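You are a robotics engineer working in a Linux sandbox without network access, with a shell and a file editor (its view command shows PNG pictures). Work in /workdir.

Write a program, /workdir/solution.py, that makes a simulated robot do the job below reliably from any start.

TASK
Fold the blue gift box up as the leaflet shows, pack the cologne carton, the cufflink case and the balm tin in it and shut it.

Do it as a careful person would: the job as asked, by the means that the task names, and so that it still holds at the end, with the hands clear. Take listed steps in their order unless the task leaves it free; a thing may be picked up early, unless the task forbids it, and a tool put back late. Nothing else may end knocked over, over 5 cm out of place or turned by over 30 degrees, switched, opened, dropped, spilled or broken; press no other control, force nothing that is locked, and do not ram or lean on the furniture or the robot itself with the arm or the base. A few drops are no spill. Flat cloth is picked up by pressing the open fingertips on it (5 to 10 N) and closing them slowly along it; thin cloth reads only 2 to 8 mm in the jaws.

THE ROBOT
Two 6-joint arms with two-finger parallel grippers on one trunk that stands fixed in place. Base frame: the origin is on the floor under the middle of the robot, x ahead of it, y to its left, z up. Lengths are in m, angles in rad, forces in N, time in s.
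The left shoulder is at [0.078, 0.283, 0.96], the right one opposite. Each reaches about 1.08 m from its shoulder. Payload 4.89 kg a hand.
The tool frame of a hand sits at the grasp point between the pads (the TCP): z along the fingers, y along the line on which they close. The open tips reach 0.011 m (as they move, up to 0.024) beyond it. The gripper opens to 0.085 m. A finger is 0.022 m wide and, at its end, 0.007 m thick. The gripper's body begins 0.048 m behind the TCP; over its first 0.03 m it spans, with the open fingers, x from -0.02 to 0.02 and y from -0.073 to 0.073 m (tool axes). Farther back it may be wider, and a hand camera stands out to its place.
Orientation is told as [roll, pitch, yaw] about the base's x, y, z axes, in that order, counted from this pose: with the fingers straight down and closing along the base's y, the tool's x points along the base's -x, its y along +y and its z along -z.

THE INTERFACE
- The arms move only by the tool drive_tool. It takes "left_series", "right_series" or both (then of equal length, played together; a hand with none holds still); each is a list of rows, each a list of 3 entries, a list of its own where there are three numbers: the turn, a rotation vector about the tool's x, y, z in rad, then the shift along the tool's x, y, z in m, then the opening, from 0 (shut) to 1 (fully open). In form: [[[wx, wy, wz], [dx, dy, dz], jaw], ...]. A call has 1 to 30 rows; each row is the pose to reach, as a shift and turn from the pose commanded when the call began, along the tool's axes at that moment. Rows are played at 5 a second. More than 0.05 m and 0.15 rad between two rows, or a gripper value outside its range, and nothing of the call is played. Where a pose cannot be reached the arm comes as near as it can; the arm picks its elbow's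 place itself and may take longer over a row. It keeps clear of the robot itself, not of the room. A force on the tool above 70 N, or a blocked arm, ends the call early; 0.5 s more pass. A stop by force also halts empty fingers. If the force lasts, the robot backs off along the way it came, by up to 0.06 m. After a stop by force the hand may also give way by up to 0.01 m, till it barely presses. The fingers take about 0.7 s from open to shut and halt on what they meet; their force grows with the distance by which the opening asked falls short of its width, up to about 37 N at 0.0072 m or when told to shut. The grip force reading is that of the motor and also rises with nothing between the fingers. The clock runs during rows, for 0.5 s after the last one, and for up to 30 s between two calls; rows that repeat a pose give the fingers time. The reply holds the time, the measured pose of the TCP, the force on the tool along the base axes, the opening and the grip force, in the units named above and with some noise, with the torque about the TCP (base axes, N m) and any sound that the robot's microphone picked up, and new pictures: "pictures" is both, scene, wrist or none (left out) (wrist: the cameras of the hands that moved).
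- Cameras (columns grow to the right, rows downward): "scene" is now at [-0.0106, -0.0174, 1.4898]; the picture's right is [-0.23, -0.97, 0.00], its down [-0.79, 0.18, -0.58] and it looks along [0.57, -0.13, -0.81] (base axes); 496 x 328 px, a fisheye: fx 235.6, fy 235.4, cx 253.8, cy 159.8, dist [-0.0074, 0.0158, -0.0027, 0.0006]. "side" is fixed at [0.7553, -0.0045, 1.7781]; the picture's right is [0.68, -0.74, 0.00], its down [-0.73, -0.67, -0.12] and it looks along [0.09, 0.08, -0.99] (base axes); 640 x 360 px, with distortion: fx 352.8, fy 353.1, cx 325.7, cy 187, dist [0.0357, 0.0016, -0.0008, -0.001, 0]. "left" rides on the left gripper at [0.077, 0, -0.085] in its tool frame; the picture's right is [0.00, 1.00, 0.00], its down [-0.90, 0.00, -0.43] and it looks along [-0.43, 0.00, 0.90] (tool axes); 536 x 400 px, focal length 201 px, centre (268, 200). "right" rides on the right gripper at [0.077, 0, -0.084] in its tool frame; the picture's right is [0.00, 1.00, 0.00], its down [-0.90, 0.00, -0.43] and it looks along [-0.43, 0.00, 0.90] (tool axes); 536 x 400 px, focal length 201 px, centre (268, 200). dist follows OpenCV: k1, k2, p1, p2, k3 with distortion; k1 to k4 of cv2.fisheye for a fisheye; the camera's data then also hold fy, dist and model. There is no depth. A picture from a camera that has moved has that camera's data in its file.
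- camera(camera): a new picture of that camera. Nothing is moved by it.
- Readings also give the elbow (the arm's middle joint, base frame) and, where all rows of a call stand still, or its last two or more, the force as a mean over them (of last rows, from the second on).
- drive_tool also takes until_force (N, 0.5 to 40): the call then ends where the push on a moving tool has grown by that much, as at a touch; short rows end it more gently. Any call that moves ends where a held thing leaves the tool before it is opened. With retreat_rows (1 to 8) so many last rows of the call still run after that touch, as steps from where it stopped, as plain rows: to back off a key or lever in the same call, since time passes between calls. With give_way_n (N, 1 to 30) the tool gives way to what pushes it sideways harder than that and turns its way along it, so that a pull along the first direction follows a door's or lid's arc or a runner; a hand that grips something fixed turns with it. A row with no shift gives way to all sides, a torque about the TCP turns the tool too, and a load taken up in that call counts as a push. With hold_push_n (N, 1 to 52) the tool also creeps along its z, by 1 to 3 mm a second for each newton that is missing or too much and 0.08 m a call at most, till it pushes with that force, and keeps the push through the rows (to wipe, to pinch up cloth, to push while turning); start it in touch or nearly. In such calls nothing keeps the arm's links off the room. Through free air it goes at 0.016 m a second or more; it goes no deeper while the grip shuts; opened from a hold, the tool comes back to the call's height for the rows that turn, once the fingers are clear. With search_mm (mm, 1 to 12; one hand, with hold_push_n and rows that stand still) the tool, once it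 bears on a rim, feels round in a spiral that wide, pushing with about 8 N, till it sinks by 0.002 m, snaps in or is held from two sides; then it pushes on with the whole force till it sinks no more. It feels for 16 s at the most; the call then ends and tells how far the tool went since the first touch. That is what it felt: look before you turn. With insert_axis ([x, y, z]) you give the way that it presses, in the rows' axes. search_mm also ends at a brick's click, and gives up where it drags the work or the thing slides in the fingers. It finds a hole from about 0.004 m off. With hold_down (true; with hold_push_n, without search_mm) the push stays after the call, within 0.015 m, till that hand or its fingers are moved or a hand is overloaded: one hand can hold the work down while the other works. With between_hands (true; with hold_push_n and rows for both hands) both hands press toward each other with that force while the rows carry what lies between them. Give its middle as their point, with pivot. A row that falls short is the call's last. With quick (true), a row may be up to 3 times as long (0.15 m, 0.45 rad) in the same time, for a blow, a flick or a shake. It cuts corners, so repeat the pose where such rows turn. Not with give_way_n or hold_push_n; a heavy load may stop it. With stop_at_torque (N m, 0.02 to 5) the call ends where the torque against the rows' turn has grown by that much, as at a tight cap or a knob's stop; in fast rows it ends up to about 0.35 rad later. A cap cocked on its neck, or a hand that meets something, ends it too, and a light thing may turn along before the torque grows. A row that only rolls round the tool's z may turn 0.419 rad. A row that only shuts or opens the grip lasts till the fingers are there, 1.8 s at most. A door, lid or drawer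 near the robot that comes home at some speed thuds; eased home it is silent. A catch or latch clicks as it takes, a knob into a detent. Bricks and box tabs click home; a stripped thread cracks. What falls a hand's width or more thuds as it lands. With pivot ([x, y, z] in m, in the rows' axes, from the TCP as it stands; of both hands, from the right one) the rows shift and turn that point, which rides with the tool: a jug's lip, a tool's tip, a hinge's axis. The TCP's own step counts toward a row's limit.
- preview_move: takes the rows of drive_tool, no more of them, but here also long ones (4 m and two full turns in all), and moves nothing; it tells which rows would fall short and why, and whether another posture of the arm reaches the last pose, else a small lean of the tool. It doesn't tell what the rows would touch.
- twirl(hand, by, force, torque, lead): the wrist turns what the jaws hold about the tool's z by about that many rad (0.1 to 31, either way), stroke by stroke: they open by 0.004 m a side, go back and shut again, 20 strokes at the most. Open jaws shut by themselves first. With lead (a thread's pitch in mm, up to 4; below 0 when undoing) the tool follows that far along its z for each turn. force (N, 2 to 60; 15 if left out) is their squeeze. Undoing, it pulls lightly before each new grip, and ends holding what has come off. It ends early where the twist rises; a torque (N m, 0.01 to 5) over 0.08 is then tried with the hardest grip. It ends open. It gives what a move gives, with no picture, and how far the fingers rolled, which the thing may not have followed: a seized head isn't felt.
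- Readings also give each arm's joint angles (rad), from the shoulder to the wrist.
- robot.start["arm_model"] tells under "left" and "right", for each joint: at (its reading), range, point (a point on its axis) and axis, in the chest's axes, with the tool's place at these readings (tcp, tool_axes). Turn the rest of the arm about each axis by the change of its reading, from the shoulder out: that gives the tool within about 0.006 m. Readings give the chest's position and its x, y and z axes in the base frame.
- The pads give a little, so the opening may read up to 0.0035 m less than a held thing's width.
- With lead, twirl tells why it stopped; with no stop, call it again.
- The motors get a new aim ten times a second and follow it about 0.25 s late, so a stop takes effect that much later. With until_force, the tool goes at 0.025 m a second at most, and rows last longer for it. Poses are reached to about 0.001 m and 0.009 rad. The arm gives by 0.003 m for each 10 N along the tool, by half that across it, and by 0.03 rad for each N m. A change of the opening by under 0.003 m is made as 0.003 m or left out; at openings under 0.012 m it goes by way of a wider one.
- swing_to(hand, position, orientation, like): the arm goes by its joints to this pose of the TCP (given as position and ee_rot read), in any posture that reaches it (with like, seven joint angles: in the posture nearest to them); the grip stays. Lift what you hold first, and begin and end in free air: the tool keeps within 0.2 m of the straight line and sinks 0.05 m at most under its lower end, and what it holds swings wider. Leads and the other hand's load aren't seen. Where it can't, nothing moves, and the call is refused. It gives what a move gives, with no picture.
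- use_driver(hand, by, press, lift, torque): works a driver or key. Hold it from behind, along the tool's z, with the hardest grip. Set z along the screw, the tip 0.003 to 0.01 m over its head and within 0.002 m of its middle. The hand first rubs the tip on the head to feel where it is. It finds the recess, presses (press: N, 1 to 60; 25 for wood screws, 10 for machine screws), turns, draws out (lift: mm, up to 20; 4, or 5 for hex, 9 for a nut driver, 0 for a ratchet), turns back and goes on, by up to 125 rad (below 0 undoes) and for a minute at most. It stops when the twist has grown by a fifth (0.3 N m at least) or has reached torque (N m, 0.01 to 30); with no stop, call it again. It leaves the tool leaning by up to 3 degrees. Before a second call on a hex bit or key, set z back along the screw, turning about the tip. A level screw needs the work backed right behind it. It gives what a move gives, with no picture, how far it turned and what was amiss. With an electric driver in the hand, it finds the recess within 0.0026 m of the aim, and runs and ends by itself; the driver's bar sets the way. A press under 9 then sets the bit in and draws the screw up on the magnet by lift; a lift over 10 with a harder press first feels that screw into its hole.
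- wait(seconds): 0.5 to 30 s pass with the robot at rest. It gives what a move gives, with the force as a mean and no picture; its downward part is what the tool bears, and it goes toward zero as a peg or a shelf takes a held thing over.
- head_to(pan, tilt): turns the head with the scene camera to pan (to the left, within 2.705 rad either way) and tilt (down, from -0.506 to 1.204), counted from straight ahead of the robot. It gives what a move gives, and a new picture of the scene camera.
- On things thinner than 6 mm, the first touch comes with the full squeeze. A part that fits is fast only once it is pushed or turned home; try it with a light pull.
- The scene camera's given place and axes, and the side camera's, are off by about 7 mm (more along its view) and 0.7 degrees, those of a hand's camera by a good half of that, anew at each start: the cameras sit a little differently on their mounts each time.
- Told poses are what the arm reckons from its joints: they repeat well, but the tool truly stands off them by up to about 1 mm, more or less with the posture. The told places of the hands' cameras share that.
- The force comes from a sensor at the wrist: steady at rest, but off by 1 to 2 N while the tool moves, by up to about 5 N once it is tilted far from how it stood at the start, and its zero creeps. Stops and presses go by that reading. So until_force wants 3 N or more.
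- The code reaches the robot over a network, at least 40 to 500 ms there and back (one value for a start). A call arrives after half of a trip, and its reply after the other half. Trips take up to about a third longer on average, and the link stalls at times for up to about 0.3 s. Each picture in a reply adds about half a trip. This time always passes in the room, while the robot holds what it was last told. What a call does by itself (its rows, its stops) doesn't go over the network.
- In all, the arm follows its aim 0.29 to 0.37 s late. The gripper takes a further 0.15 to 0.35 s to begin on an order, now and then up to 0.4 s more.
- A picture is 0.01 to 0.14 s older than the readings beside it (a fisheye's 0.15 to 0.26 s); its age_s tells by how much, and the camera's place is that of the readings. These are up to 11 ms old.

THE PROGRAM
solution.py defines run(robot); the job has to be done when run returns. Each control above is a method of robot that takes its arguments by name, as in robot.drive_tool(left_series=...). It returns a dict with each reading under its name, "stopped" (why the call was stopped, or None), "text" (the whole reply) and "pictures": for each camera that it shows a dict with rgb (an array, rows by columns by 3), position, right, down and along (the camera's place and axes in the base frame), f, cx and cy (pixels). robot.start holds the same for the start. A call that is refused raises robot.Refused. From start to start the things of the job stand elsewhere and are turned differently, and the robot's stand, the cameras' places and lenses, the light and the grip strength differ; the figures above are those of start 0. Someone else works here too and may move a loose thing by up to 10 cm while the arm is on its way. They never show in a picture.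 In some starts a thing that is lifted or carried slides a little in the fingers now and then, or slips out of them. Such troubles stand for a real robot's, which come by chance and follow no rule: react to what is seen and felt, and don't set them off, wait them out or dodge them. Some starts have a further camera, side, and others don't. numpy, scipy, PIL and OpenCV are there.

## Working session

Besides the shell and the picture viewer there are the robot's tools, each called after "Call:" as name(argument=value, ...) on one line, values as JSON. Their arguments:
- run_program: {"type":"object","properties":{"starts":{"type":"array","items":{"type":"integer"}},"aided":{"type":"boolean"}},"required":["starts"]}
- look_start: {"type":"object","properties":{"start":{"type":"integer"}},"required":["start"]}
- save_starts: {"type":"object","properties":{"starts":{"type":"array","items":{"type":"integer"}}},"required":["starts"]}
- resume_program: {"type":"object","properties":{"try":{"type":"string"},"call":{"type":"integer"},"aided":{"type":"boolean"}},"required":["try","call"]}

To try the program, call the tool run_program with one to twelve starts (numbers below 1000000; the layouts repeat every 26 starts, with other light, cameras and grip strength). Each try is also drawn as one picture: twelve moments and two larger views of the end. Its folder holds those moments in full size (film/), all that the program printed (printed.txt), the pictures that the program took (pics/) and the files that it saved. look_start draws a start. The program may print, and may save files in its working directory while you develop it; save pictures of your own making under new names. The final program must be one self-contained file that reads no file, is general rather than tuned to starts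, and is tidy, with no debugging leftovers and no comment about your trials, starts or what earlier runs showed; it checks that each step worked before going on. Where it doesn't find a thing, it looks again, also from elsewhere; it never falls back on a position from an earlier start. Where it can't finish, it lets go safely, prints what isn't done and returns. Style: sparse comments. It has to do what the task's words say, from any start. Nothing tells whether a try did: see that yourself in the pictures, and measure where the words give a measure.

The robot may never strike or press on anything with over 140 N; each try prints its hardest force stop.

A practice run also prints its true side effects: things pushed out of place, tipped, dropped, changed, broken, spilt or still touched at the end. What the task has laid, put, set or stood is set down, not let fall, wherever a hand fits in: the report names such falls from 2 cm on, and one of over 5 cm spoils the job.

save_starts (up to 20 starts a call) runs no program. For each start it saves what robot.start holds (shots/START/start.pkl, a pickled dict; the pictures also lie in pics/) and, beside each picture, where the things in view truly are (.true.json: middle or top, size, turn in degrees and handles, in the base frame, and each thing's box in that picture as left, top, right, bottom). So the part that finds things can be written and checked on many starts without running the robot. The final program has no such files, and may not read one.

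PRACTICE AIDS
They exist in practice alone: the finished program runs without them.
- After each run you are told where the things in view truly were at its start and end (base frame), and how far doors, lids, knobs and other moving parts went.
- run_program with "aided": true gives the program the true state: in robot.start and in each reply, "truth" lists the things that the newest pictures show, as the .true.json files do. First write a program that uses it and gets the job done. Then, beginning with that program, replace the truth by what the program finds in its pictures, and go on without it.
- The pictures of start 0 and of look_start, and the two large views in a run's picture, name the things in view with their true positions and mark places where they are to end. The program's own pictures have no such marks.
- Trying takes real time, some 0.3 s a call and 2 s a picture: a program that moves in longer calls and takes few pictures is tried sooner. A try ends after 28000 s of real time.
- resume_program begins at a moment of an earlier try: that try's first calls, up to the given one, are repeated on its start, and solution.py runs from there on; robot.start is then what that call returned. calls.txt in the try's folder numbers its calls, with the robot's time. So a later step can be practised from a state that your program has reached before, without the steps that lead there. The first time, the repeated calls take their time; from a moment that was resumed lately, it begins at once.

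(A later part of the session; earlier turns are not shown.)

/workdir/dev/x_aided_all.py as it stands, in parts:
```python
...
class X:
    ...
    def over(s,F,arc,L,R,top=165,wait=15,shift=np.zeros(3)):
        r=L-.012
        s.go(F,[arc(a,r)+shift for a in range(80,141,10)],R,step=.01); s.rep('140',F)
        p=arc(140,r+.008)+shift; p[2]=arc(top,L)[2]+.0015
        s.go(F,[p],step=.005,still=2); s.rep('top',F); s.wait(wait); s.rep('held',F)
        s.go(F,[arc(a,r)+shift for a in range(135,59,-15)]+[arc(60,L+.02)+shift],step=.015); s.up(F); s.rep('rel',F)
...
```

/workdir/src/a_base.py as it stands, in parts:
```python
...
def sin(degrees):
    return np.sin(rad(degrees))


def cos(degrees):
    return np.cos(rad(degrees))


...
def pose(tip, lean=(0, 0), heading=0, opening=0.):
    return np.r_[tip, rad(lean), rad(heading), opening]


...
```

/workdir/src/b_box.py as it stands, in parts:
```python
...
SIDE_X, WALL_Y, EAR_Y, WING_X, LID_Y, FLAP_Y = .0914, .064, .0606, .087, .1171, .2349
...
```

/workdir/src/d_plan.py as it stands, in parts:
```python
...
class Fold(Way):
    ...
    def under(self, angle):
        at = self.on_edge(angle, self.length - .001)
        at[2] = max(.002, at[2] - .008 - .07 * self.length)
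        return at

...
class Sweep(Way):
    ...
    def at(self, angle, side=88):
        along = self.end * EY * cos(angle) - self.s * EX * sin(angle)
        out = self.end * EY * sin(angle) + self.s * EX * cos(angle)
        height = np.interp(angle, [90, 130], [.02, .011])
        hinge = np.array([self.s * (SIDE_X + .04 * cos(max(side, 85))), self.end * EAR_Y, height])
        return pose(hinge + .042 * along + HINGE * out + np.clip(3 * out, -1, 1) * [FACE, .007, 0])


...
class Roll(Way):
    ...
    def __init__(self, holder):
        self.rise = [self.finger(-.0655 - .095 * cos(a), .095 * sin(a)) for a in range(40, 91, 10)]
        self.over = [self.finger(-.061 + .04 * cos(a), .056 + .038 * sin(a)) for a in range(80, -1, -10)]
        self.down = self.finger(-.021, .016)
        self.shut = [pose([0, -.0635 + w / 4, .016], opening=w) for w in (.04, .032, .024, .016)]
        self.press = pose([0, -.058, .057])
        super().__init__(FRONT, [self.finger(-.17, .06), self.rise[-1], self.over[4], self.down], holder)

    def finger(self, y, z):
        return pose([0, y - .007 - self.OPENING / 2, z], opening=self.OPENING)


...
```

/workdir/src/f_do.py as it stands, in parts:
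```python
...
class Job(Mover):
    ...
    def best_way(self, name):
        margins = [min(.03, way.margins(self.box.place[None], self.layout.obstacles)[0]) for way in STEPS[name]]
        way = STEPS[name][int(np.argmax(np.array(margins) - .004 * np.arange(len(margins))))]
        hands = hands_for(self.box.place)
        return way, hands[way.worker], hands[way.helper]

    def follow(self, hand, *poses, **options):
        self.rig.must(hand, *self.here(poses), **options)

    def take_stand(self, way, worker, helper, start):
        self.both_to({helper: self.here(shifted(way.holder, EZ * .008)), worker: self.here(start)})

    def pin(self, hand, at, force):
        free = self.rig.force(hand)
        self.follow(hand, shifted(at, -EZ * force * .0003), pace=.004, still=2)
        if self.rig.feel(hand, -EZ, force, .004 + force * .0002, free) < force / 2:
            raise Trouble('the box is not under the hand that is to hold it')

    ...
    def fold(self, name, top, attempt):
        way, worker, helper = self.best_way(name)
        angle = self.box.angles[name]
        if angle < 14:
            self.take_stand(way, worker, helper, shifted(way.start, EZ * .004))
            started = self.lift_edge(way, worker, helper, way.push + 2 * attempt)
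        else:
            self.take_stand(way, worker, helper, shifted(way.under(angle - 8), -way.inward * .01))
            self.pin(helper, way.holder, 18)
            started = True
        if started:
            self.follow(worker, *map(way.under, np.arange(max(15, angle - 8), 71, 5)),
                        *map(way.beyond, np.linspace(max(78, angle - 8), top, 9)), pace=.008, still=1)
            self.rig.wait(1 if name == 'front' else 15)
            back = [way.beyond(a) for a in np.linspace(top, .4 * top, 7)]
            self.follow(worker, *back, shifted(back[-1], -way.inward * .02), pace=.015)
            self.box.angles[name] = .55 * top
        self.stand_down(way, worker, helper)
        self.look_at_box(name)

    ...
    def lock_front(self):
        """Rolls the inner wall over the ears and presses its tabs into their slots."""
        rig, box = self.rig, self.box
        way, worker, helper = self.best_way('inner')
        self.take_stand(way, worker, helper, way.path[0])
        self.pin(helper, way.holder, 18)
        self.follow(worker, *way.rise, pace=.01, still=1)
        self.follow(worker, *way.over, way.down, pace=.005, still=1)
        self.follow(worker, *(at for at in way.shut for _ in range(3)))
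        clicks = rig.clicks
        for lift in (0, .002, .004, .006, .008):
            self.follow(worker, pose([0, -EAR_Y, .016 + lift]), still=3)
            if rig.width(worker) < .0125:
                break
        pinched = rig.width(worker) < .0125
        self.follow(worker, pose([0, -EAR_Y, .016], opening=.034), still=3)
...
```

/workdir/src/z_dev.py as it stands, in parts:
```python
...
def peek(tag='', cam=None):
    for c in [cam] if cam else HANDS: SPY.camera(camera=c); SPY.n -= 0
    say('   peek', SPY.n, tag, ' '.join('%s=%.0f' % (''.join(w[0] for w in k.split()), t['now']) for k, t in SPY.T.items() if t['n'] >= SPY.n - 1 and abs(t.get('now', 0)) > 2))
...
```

Call:
resume_program(try="031_start1", call=228, aided=true)

```text
start 1: the program ran to its end; ended at 547 s after 24 calls; force stops 0; side effects: gift box is still touched; gift box inner is still touched; picture: runs/035_start1/film.png
truly, at the start (base frame, m): blue gift box middle [0.675, 0.152, 0.741], turned -31.0 degrees; cologne carton middle [0.927, 0.121, 0.751], turned -1.0 degrees; blue gift box inside top [0.675, 0.153, 0.743], turned -31.0 degrees; cufflink case middle [0.482, -0.022, 0.751], turned -19.0 degrees; balm tin middle [0.948, -0.002, 0.75], turned 34.0 degrees; blue gift box inner wall middle [0.598, 0.023, 0.741], turned to -0.0 degrees (shut 90.0, open 0.0); blue gift box wall top middle [0.613, 0.048, 0.741], turned to -0.0 degrees (shut 90.0, open 0.0); blue gift box left back ear middle [0.619, 0.289, 0.741], turned to 0.0 degrees (shut 90.0, open 0.0); blue gift box left side middle [0.573, 0.212, 0.741], turned to -0.0 degrees (shut 90.0, open 0.0); blue gift box right front ear middle [0.73, 0.014, 0.741], turned to -0.0 degrees (shut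 90.0, open 0.0); blue gift box front wall middle [0.628, 0.074, 0.741], turned to -0.0 degrees (shut 90.0, open 0.0); blue gift box left lid wing middle [0.675, 0.36, 0.741], turned to 0.0 degrees (shut 90.0, open 0.0); blue gift box left front ear middle [0.527, 0.135, 0.741], turned to -0.0 degrees (shut 90.0, open 0.0); blue gift box back wall middle [0.721, 0.23, 0.741], turned to -0.0 degrees (shut 90.0, open 0.0); blue gift box lid middle [0.765, 0.303, 0.741], turned to -0.0 degrees (shut 90.0, open 0.0); blue gift box right side middle [0.776, 0.091, 0.741], turned to -0.0 degrees (shut 90.0, open 0.0)
truly, at the end (base frame, m): blue gift box middle [0.667, 0.141, 0.741], turned -31.0 degrees; cologne carton middle [0.927, 0.121, 0.751], turned -1.0 degrees; blue gift box inside top [0.668, 0.142, 0.743], turned -31.0 degrees; cufflink case middle [0.482, -0.022, 0.751], turned -19.0 degrees; balm tin middle [0.948, -0.002, 0.75], turned 34.0 degrees; blue gift box front wall middle [0.635, 0.085, 0.768], turned to 89.1 degrees (shut 90.0, open 0.0); blue gift box inner wall middle [0.642, 0.097, 0.774], turned to 108.8 degrees (shut 90.0, open 0.0); blue gift box wall top middle [0.636, 0.087, 0.797], turned to 53.2 degrees (shut 90.0, open 0.0); blue gift box back wall middle [0.714, 0.219, 0.742], turned to 0.1 degrees (shut 90.0, open 0.0); blue gift box left front ear middle [0.582, 0.12, 0.769], turned to 89.5 degrees (shut 90.0, open 0.0); blue gift box right front ear middle [0.691, 0.056, 0.769], turned to 89.5 degrees (shut 90.0, open 0.0); blue gift box right side middle [0.747, 0.094, 0.768], turned to 87.9 degrees (shut 90.0, open 0.0); blue gift box left side middle [0.588, 0.188, 0.768], turned to 87.9 degrees (shut 90.0, open 0.0); blue gift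 box right back ear middle [0.796, 0.169, 0.768], turned to -7.9 degrees (shut 90.0, open 0.0); blue gift box left back ear middle [0.631, 0.267, 0.768], turned to -6.7 degrees (shut 90.0, open 0.0); blue gift box lid middle [0.757, 0.292, 0.742], turned to -0.1 degrees (shut 90.0, open 0.0)
truly, parts that move: blue gift box inner wall turns from 90 (shut) to 0 (open) degrees: -0 at the start, -0 to 121.5 on the way, 108.8 at the end; blue gift box wall top turns from 90 (shut) to 0 (open) degrees: -0 at the start, -0 to 62.7 on the way, 53.2 at the end; blue gift box left back ear turns from 90 (shut) to 0 (open) degrees: 0 at the start, -6.7 to 0 on the way, -6.7 at the end; blue gift box left side turns from 90 (shut) to 0 (open) degrees: -0 at the start, -0 to 88 on the way, 87.9 at the end; blue gift box right front ear turns from 90 (shut) to 0 (open) degrees: -0 at the start, -0 to 96.4 on the way, 89.5 at the end; blue gift box front wall turns from 90 (shut) to 0 (open) degrees: -0 at the start, -0 to 90.5 on the way, 89.1 at the end; blue gift box left lid wing turns from 90 (shut) to 0 (open) degrees: 0 at the start, 0 to 0 on the way, 0 at the end; blue gift box left front ear turns from 90 (shut) to 0 (open) degrees: -0 at the start, -0 to 98 on the way, 89.5 at the end
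```

```bash
cd /workdir; dev/lg; dev/raw 35 236 256 | grep ' d ' | cut -d' ' -f1,11-
```

```text
== /workdir/runs/035_start1
   peek 237 shut iw=122 fw=90 wt=58 rfe=90 lfe=90 rs=88 ls=88 rbe=-8 lbe=-7
   peek 239 10 iw=121 fw=90 wt=59 rfe=90 lfe=90 rs=88 ls=88 rbe=-8 lbe=-7
   peek 241 16 iw=120 fw=90 wt=59 rfe=90 lfe=90 rs=88 ls=88 rbe=-8 lbe=-7
   peek 243 20 iw=120 fw=90 wt=60 rfe=90 lfe=90 rs=88 ls=88 rbe=-8 lbe=-7
   FORCE 244 44.490111260818395
   peek 245 24 iw=119 fw=90 wt=60 rfe=90 lfe=90 rs=88 ls=88 rbe=-8 lbe=-7
   FORCE 246 52.614541716145354
   peek 247 28 iw=118 fw=90 wt=61 rfe=90 lfe=90 rs=88 ls=88 rbe=-8 lbe=-7
   FORCE 248 53.44380225994404
   peek 249 32 iw=117 fw=90 wt=62 rfe=90 lfe=90 rs=88 ls=88 rbe=-8 lbe=-7
   peek 252 open iw=109 fw=89 wt=53 rfe=90 lfe=90 rs=88 ls=88 rbe=-8 lbe=-7
end 252 547s real 57 cpu 1
236 [0.4 -62.2 17.9] [0.2 -1.6 -4.2] w9.2/35
238 [0.4 -62.1 17.9] [-1.2 -5.1 15.5] w9.2/36
240 [0.4 -62. 17.8] [-2.3 -8.7 25.8] w9.2/35
242 [0.4 -61.9 17.7] [-3.4 -11.2 33.8] w9.2/35
244 [0.4 -61.9 17.7] [-4.8 -13.9 42.] w9.2/35
246 [0.4 -61.8 17.6] [-5.9 -15.9 49.8] w9.2/35
248 [1. -61.7 14.3] [-6.7 -15.2 50.8] w9.2/35
250 [1. -61.7 14.1] [0.4 -2.2 3.2] w9.2/35
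251 [0. -60.3 12.7] [-0.5 1.6 1.6] w34.4/1
```

```bash
cd /workdir; head -2 runs/032_start1/calls.txt; tail -2 runs/032_start1/calls.txt; echo; dev/rs 32 152 "way, worker, helper = j.best_way('inner')
j.take_stand(way, worker, helper, way.path[0]); j.pin(helper, way.holder, 18)
for tag,seg in [('rise',way.rise),('o1',way.over[:2]),('o1',way.over[2:3]),('o2',way.over[3:4]),('o2',way.over[4:5]),('o2',way.over[5:6]),('o3',way.over[6:]),('d40',[way.finger(-.021,.04)]),('d16',[way.down]),('s2',way.shut)]:
    j.follow(worker,*seg,pace=.005,still=3); peek(tag,helper)
j.follow(worker, pose([0, -EAR_Y, .016]), still=3); peek('shut')"
```

```text
1 2.8 s drive_tool
2 4.1 s drive_tool
173 411.0 s camera
174 411.2 s camera
```

Call:
resume_program(try="032_start1", call=152, aided=true)

```text
start 1: the program ran to its end; ended at 406 s after 27 calls; force stops 0; side effects: gift box is still touched; gift box front is still touched; gift box inner is still touched; picture: runs/036_start1/film.png
truly, at the start (base frame, m): blue gift box middle [0.675, 0.152, 0.741], turned -31.0 degrees; cologne carton middle [0.927, 0.121, 0.751], turned -1.0 degrees; blue gift box inside top [0.675, 0.153, 0.743], turned -31.0 degrees; cufflink case middle [0.482, -0.022, 0.751], turned -19.0 degrees; balm tin middle [0.948, -0.002, 0.75], turned 34.0 degrees; blue gift box inner wall middle [0.598, 0.023, 0.741], turned to -0.0 degrees (shut 90.0, open 0.0); blue gift box wall top middle [0.613, 0.048, 0.741], turned to -0.0 degrees (shut 90.0, open 0.0); blue gift box left back ear middle [0.619, 0.289, 0.741], turned to 0.0 degrees (shut 90.0, open 0.0); blue gift box left side middle [0.573, 0.212, 0.741], turned to -0.0 degrees (shut 90.0, open 0.0); blue gift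 box right front ear middle [0.73, 0.014, 0.741], turned to -0.0 degrees (shut 90.0, open 0.0); blue gift box front wall middle [0.628, 0.074, 0.741], turned to -0.0 degrees (shut 90.0, open 0.0); blue gift box left lid wing middle [0.675, 0.36, 0.741], turned to 0.0 degrees (shut 90.0, open 0.0); blue gift box left front ear middle [0.527, 0.135, 0.741], turned to -0.0 degrees (shut 90.0, open 0.0); blue gift box back wall middle [0.721, 0.23, 0.741], turned to -0.0 degrees (shut 90.0, open 0.0); blue gift box lid middle [0.765, 0.303, 0.741], turned to -0.0 degrees (shut 90.0, open 0.0); blue gift box right side middle [0.776, 0.091, 0.741], turned to -0.0 degrees (shut 90.0, open 0.0)
truly, at the end (base frame, m): blue gift box middle [0.665, 0.138, 0.741], turned -30.0 degrees; cologne carton middle [0.927, 0.121, 0.751], turned -1.0 degrees; blue gift box inside top [0.666, 0.139, 0.743], turned -30.0 degrees; cufflink case middle [0.482, -0.022, 0.751], turned -19.0 degrees; balm tin middle [0.948, -0.002, 0.75], turned 34.0 degrees; blue gift box inner wall middle [0.637, 0.088, 0.77], turned to 108.2 degrees (shut 90.0, open 0.0); blue gift box front wall middle [0.634, 0.082, 0.768], turned to 90.2 degrees (shut 90.0, open 0.0); blue gift box wall top middle [0.635, 0.085, 0.796], turned to 72.0 degrees (shut 90.0, open 0.0); blue gift box back wall middle [0.71, 0.217, 0.742], turned to 0.0 degrees (shut 90.0, open 0.0); blue gift box left front ear middle [0.581, 0.116, 0.769], turned to 89.7 degrees (shut 90.0, open 0.0); blue gift box right front ear middle [0.69, 0.054, 0.769], turned to 89.7 degrees (shut 90.0, open 0.0); blue gift box right side middle [0.745, 0.092, 0.768], turned to 88.4 degrees (shut 90.0, open 0.0); blue gift box left side middle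 [0.585, 0.184, 0.768], turned to 88.4 degrees (shut 90.0, open 0.0); blue gift box right back ear middle [0.793, 0.168, 0.768], turned to -7.9 degrees (shut 90.0, open 0.0); blue gift box left back ear middle [0.627, 0.263, 0.768], turned to -6.7 degrees (shut 90.0, open 0.0); blue gift box lid middle [0.753, 0.291, 0.742], turned to -0.0 degrees (shut 90.0, open 0.0)
truly, parts that move: blue gift box inner wall turns from 90 (shut) to 0 (open) degrees: -0 at the start, -0.2 to 108.2 on the way, 108.2 at the end; blue gift box wall top turns from 90 (shut) to 0 (open) degrees: -0 at the start, -0.5 to 86.4 on the way, 72 at the end; blue gift box left back ear turns from 90 (shut) to 0 (open) degrees: 0 at the start, -6.7 to 0 on the way, -6.7 at the end; blue gift box left side turns from 90 (shut) to 0 (open) degrees: -0 at the start, -0 to 91.5 on the way, 88.4 at the end; blue gift box right front ear turns from 90 (shut) to 0 (open) degrees: -0 at the start, -0 to 109.8 on the way, 89.7 at the end; blue gift box front wall turns from 90 (shut) to 0 (open) degrees: -0 at the start, -0 to 93 on the way, 90.2 at the end; blue gift box left lid wing turns from 90 (shut) to 0 (open) degrees: 0 at the start, 0 to 0 on the way, 0 at the end; blue gift box left front ear turns from 90 (shut) to 0 (open) degrees: -0 at the start, -0 to 110.1 on the way, 89.7 at the end
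```

```bash
cd /workdir; dev/lg; dev/raw 36 156 186 | grep ' d ' | cut -d' ' -f1,11-
```

```text
== /workdir/runs/036_start1
   peek 158 rise iw=4 wt=24 fw=80 rs=79 ls=81 rbe=-8 lbe=-7 rfe=96 lfe=98
   peek 160 o1 iw=5 wt=24 fw=91 rs=79 ls=81 rbe=-8 lbe=-7 rfe=96 lfe=98
   peek 162 o1 iw=6 wt=28 fw=92 rs=79 ls=81 rbe=-8 lbe=-7 rfe=99 lfe=101
   peek 164 o2 iw=8 wt=33 fw=93 rs=79 ls=81 rbe=-8 lbe=-7 rfe=104 lfe=107
   peek 166 o2 iw=10 wt=37 fw=93 rs=79 ls=81 rbe=-8 lbe=-7 rfe=106 lfe=108
   peek 168 o2 iw=11 wt=44 fw=93 rs=79 ls=81 rbe=-8 lbe=-7 rfe=106 lfe=108
   peek 170 o3 iw=18 wt=63 fw=92 rs=83 ls=83 rbe=-8 lbe=-7 rfe=110 lfe=110
   peek 172 d40 iw=24 wt=80 fw=91 rs=91 ls=92 rbe=-8 lbe=-7 rfe=107 lfe=108
   peek 174 d16 iw=56 wt=86 fw=88 rs=89 ls=89 rbe=-8 lbe=-7 rfe=90 lfe=90
   peek 176 s2 iw=80 wt=85 fw=89 rs=89 ls=89 rbe=-8 lbe=-7 rfe=90 lfe=90
   peek 179 shut iw=108 wt=72 fw=90 rs=88 ls=88 rbe=-8 lbe=-7 rfe=90 lfe=90
end 179 406s real 65 cpu 1
156 [-0.4 -201.4 60.6] [0.1 -0.3 -0.6] w48.4/0
157 [-0.1 -96.7 95.8] [-0.8 -0.9 0.4] w48.4/0
159 [-0.3 -78.1 91.9] [-0.9 -0.9 -0.2] w48.4/0
161 [-0.1 -72.6 89.4] [-0.7 -1.1 0.4] w48.4/0
163 [-0.3 -66.4 85.7] [0.2 -2.1 1.1] w48.4/0
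165 [-0.1 -61.2 82.6] [-0.8 -2. 2.6] w48.7/0
167 [-0.3 -57.1 77.7] [0.1 -0.8 3.5] w48.7/1
169 [-0.2 -50. 61.9] [-1.7 2. 9.5] w49.6/3
171 [-0.1 -48.7 48.1] [-1.4 5.2 12.1] w50.4/4
173 [-0.4 -50.6 15.1] [0.8 5.7 -3.8] w48.4/2
175 [-0.4 -58.6 15.9] [0.7 2.2 -4.] w20.4/18
177 [-0.2 -62.5 15.5] [-1.9 -4.1 -1.9] w9.2/30
```

```bash
cd /workdir; python3 - <<'E'
p='src/d_plan.py'; s=open(p).read()
a=s.index("        self.rise = ["); b=s.index("        self.shut = [")
s=s[:a]+'''        self.rise = [self.finger(-.0655 - r * cos(a), r * sin(a))
                     for a, r in zip(range(40, 91, 10), (.095, .095, .093, .09, .086, .083))]
        self.over = [self.finger(-WALL_Y + .028 * sin(a) + np.interp(a, [30, 60], [.002, -.002]),
                                 .0547 + .028 * cos(a) - np.interp(a, [30, 90], [0, .003])) for a in range(10, 91, 10)]
        self.down = [self.finger(y, z) for y, z in ((-.036, .046), (-.028, .034), (-.021, .016))]
'''+s[b:]
s=s.replace("self.over[4], self.down], holder)","self.over[4], self.down[-1]], holder)")
s=s.replace("at[2] = max(.002, at[2] - .008 - .07 * self.length)","at[2] = max(.002, at[2] - (.008 + .07 * self.length) * np.interp(angle, [20, 80], [1.5, .9]))")
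open(p,'w').write(s)
p='src/f_do.py'; s=open(p).read()
s=s.replace("""        self.pin(helper, way.holder, 18)
        self.follow(worker, *way.rise""","""        self.pin(helper, way.holder, 28)
        self.follow(worker, *way.rise""").replace("*way.over, way.down, pace","*way.over, *way.down, pace")
open(p,'w').write(s)
E
cat > /tmp/roll.txt <<'E'
way, worker, helper = j.best_way('inner')
j.take_stand(way, worker, helper, way.path[0]); j.pin(helper, way.holder, 28)
for tag,seg in [('rise',way.rise),('o20',way.over[:2]),('o40',way.over[2:4]),('o55',way.over[4:6]),('o70',way.over[6:7]),('o90',way.over[7:]),('d46',way.down[:1]),('d34',way.down[1:2]),('d16',way.down[2:]),('s2',way.shut)]:
    j.follow(worker,*seg,pace=.005,still=3); peek(tag,helper)
j.follow(worker, pose([0, -EAR_Y, .016]), still=3); peek('shut',helper)
E
dev/rs 31 228 "$(cat /tmp/roll.txt)"
```

```text
(no output)
```

Call:
resume_program(try="031_start1", call=228, aided=true)

```text
start 1: the program ran to its end; ended at 547 s after 26 calls; force stops 0; side effects: gift box is still touched; gift box front is still touched; gift box roll is still touched; gift box inner is still touched; picture: runs/037_start1/film.png
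truly, at the start (base frame, m): blue gift box middle [0.675, 0.152, 0.741], turned -31.0 degrees; cologne carton middle [0.927, 0.121, 0.751], turned -1.0 degrees; blue gift box inside top [0.675, 0.153, 0.743], turned -31.0 degrees; cufflink case middle [0.482, -0.022, 0.751], turned -19.0 degrees; balm tin middle [0.948, -0.002, 0.75], turned 34.0 degrees; blue gift box inner wall middle [0.598, 0.023, 0.741], turned to -0.0 degrees (shut 90.0, open 0.0); blue gift box wall top middle [0.613, 0.048, 0.741], turned to -0.0 degrees (shut 90.0, open 0.0); blue gift box left back ear middle [0.619, 0.289, 0.741], turned to 0.0 degrees (shut 90.0, open 0.0); blue gift box left side middle [0.573, 0.212, 0.741], turned to -0.0 degrees (shut 90.0, open 0.0); blue gift box right front ear middle [0.73, 0.014, 0.741], turned to -0.0 degrees (shut 90.0, open 0.0); blue gift box front wall middle [0.628, 0.074, 0.741], turned to -0.0 degrees (shut 90.0, open 0.0); blue gift box left lid wing middle [0.675, 0.36, 0.741], turned to 0.0 degrees (shut 90.0, open 0.0); blue gift box left front ear middle [0.527, 0.135, 0.741], turned to -0.0 degrees (shut 90.0, open 0.0); blue gift box back wall middle [0.721, 0.23, 0.741], turned to -0.0 degrees (shut 90.0, open 0.0); blue gift box lid middle [0.765, 0.303, 0.741], turned to -0.0 degrees (shut 90.0, open 0.0); blue gift box right side middle [0.776, 0.091, 0.741], turned to -0.0 degrees (shut 90.0, open 0.0)
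truly, at the end (base frame, m): blue gift box middle [0.668, 0.141, 0.741], turned -31.0 degrees; cologne carton middle [0.927, 0.121, 0.751], turned -1.0 degrees; blue gift box inside top [0.669, 0.143, 0.743], turned -31.0 degrees; cufflink case middle [0.482, -0.022, 0.751], turned -19.0 degrees; balm tin middle [0.948, -0.002, 0.75], turned 34.0 degrees; blue gift box wall top middle [0.635, 0.087, 0.794], turned to 92.7 degrees (shut 90.0, open 0.0); blue gift box front wall middle [0.634, 0.085, 0.768], turned to 87.4 degrees (shut 90.0, open 0.0); blue gift box inner wall middle [0.65, 0.111, 0.787], turned to 17.1 degrees (shut 90.0, open 0.0); blue gift box back wall middle [0.714, 0.219, 0.741], turned to 0.0 degrees (shut 90.0, open 0.0); blue gift box left front ear middle [0.585, 0.123, 0.767], turned to 96.1 degrees (shut 90.0, open 0.0); blue gift box right front ear middle [0.691, 0.059, 0.767], turned to 94.4 degrees (shut 90.0, open 0.0); blue gift box right side middle [0.746, 0.095, 0.768], turned to 91.0 degrees (shut 90.0, open 0.0); blue gift box left side middle [0.59, 0.188, 0.768], turned to 91.5 degrees (shut 90.0, open 0.0); blue gift box right back ear middle [0.795, 0.17, 0.768], turned to -7.9 degrees (shut 90.0, open 0.0); blue gift box left back ear middle [0.633, 0.266, 0.768], turned to -6.7 degrees (shut 90.0, open 0.0); blue gift box lid middle [0.758, 0.293, 0.742], turned to -0.0 degrees (shut 90.0, open 0.0)
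truly, parts that move: blue gift box inner wall turns from 90 (shut) to 0 (open) degrees: -0 at the start, -0 to 17.4 on the way, 17.1 at the end; blue gift box wall top turns from 90 (shut) to 0 (open) degrees: -0 at the start, -0 to 92.7 on the way, 92.7 at the end; blue gift box left back ear turns from 90 (shut) to 0 (open) degrees: 0 at the start, -6.7 to 0 on the way, -6.7 at the end; blue gift box left side turns from 90 (shut) to 0 (open) degrees: -0 at the start, -0 to 91.5 on the way, 91.5 at the end; blue gift box right front ear turns from 90 (shut) to 0 (open) degrees: -0 at the start, -0 to 103.2 on the way, 94.4 at the end; blue gift box front wall turns from 90 (shut) to 0 (open) degrees: -0 at the start, -0 to 91.7 on the way, 87.4 at the end; blue gift box left lid wing turns from 90 (shut) to 0 (open) degrees: 0 at the start, 0 to 0 on the way, 0 at the end; blue gift box left front ear turns from 90 (shut) to 0 (open) degrees: -0 at the start, -0 to 104.7 on the way, 96.1 at the end
```

```bash
cd /workdir; dev/lg; dev/raw 37 232 266 | grep ' d ' | cut -d' ' -f1,4-9,12-
```

```text
== /workdir/runs/037_start1
   peek 234 rise iw=8 wt=46 fw=69 rs=79 rfe=96 ls=81 lfe=98 lbe=-7 rbe=-8
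   peek 236 o20 iw=8 wt=46 fw=78 rs=79 rfe=96 ls=81 lfe=98 lbe=-7 rbe=-8
   peek 238 o40 iw=7 wt=46 fw=85 rs=79 rfe=96 ls=81 lfe=98 lbe=-7 rbe=-8
   peek 240 o55 iw=8 wt=45 fw=92 rs=80 rfe=99 ls=81 lfe=98 lbe=-7 rbe=-8
   peek 242 o70 iw=9 wt=47 fw=92 rs=80 rfe=100 ls=81 lfe=100 lbe=-7 rbe=-8
   peek 244 o90 iw=8 wt=55 fw=87 rs=82 rfe=96 ls=82 lfe=98 lbe=-7 rbe=-8
   peek 246 d46 iw=8 wt=57 fw=88 rs=82 rfe=96 ls=82 lfe=98 lbe=-7 rbe=-8
   peek 248 d34 iw=11 wt=68 fw=89 rs=84 rfe=100 ls=84 lfe=101 lbe=-7 rbe=-8
   peek 250 d16 iw=12 wt=84 fw=91 rs=90 rfe=103 ls=90 lfe=105 lbe=-7 rbe=-8
   peek 252 s2 iw=17 wt=92 fw=88 rs=91 rfe=95 ls=92 lfe=97 lbe=-7 rbe=-8
   peek 254 shut iw=17 wt=93 fw=88 rs=91 rfe=95 ls=92 lfe=96 lbe=-7 rbe=-8
end 254 547s real 52 cpu 1
232 [0.6 24.9 6.6] [-4.3 -2.6 23.2] -201.6 60.3] [0.1 0.1 0.4] w47.9/0
233 [1. 25.3 6.4] [-2.9 -2. 23.1] -97.1 83.8] [-0.7 -1.9 1.6] w47.9/0
235 [1.1 25.4 6.4] [-2.7 -1.8 22.8] -83.8 82.4] [0.4 -0.6 2.3] w47.9/0
237 [1.1 25.4 6.4] [-2.4 -1.7 22.8] -76.7 77.9] [-0.6 -0.6 3.1] w47.9/0
239 [1.2 25.5 6.4] [-2.4 -1.5 22.6] -73. 70.5] [-0.5 -0.3 5.2] w48.4/1
241 [1.2 25.5 6.4] [-2.2 -1.4 22.6] -70.1 66.9] [0.5 -0.4 6.] w48.7/2
243 [1.2 25.5 6.4] [-1.8 -1.5 22.4] -68.5 55.1] [-0.5 0.2 5.5] w50.7/2
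245 [1.2 25.5 6.4] [-1.9 -1.5 23.] -66. 50.1] [-0. 0.2 6.] w51.2/2
247 [1.2 25.5 6.4] [-2.2 -1.3 22.4] -58.2 38.8] [-0.7 1.3 6.3] w52.1/2
249 [1.3 25.6 6.4] [-2. -1.2 22.4] -51.5 21.1] [0.1 0.4 6.2] w53.2/2
251 [1.3 25.6 6.4] [-1.7 -1.8 22.5] -58.3 20.5] [-1.3 1.1 4.8] w35.3/20
253 [1.3 25.6 6.4] [-2. -1.4 22.6] -58.7 20.5] [-0.6 3.2 4.9] w35.3/19
```

```bash
cd /workdir; ls runs/037_start1/pics | tr '\n' ' '; cat > dev/m.py <<'E'
import sys,glob,cv2,numpy as np
# m.py run scale cols idx... (indices into sorted pics)
F=sorted(glob.glob('/workdir/runs/%03d_*/pics/*.png'%int(sys.argv[1]))); k=float(sys.argv[2]); c=int(sys.argv[3])
I=[cv2.resize(cv2.imread(F[int(i)]),(int(536*k),int(400*k)),interpolation=cv2.INTER_AREA) for i in sys.argv[4:]]
I+=[I[0]*0]*(-len(I)%c); cv2.imwrite('/workdir/v/a.png',np.vstack([np.hstack(I[i:i+c]) for i in range(0,len(I),c)]))
E
python3 dev/m.py 37 .8 3 -11 -8 -6 -4 -3 -1
```

```text
271_right.json 271_right.png 277_left.json 277_left.png 279_left.json 279_left.png 281_left.json 281_left.png 283_left.json 283_left.png 285_left.json 285_left.png 287_left.json 287_left.png 290_left.json 290_left.png 292_left.json 292_left.png 294_left.json 294_left.png 296_left.json 296_left.png 298_left.json 298_left.png 
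```

View /workdir/v/a.png

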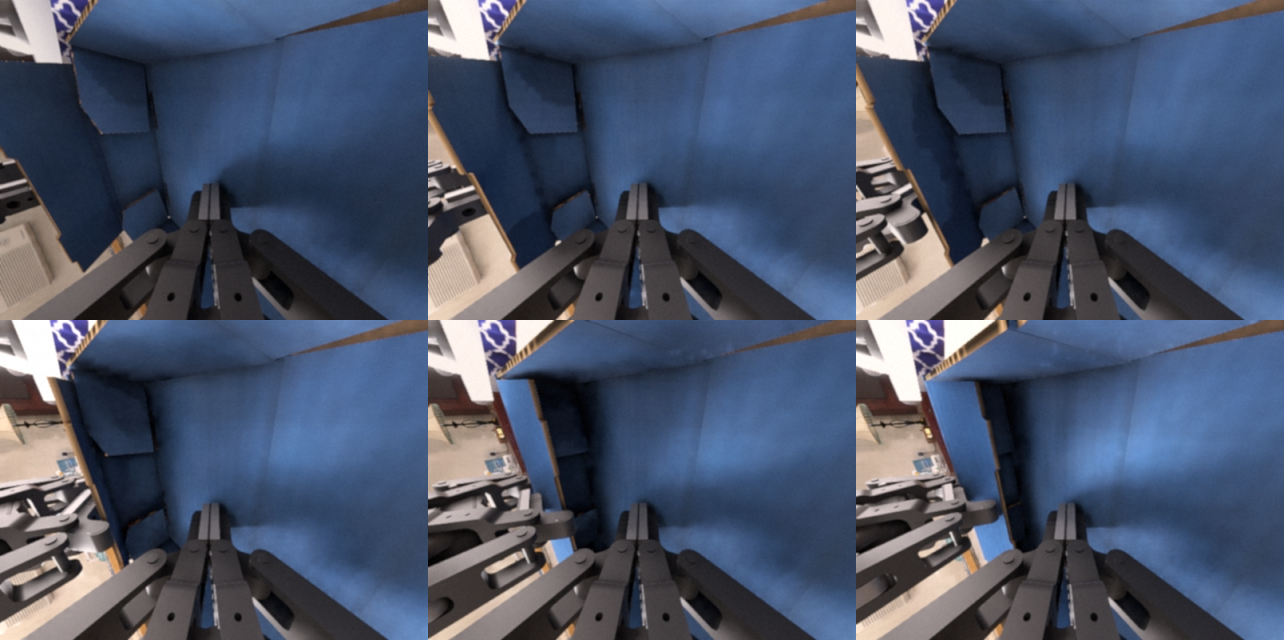

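```bash
cd /workdir; python3 - <<'E'
import cv2,glob,numpy as np
F=sorted(glob.glob('runs/037_start1/pics/*.png'))
I=[cv2.resize((np.clip((cv2.imread(F[i])[190:400,0:230]/255.)**.55,0,1)*255).astype('u1'),None,fx=2,fy=2,interpolation=cv2.INTER_CUBIC) for i in(-7,-6,-3)]
cv2.imwrite('v/a.png',np.hstack(I))
E
ls runs/037_start1/film
```

```text
00_510s.png
01_510s.png
02_510s.png
03_539s.png
04_539s.png
05_539s.png
06_539s.png
07_539s.png
08_539s.png
09_547s.png
10_547s.png
11_547s.png
```

View /workdir/v/a.png

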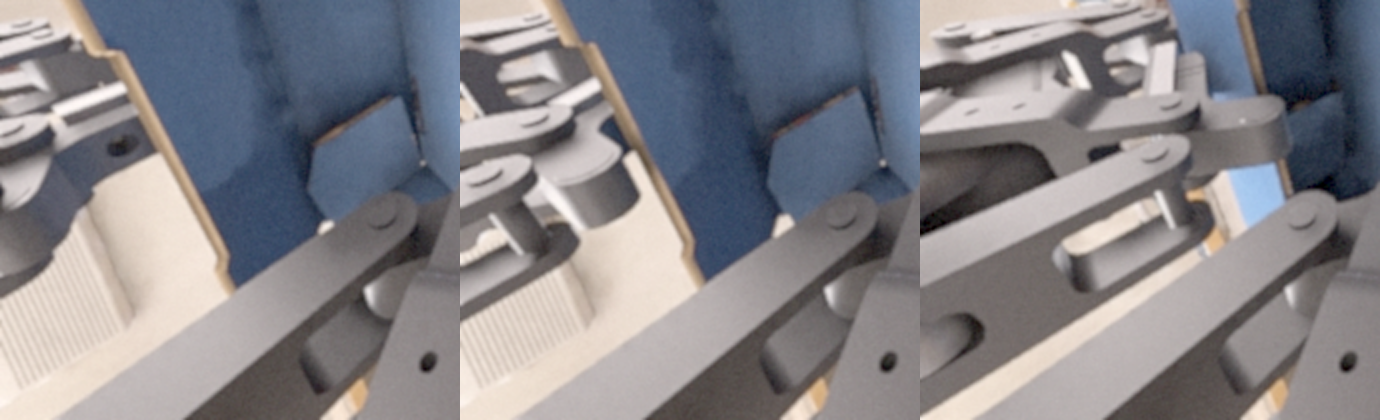

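```bash
cd /workdir && ls && wc -l src/*.py
```

```text
__pycache__
dev
pics
runs
shots
solution.py
src
start0
v
   257 src/a_base.py
   149 src/b_box.py
   290 src/c_see.py
   306 src/d_plan.py
   240 src/e_job.py
   396 src/f_do.py
     2 src/m.py
     8 src/r.py
    28 src/t_survey.py
    96 src/z_dev.py
  1772 total
```

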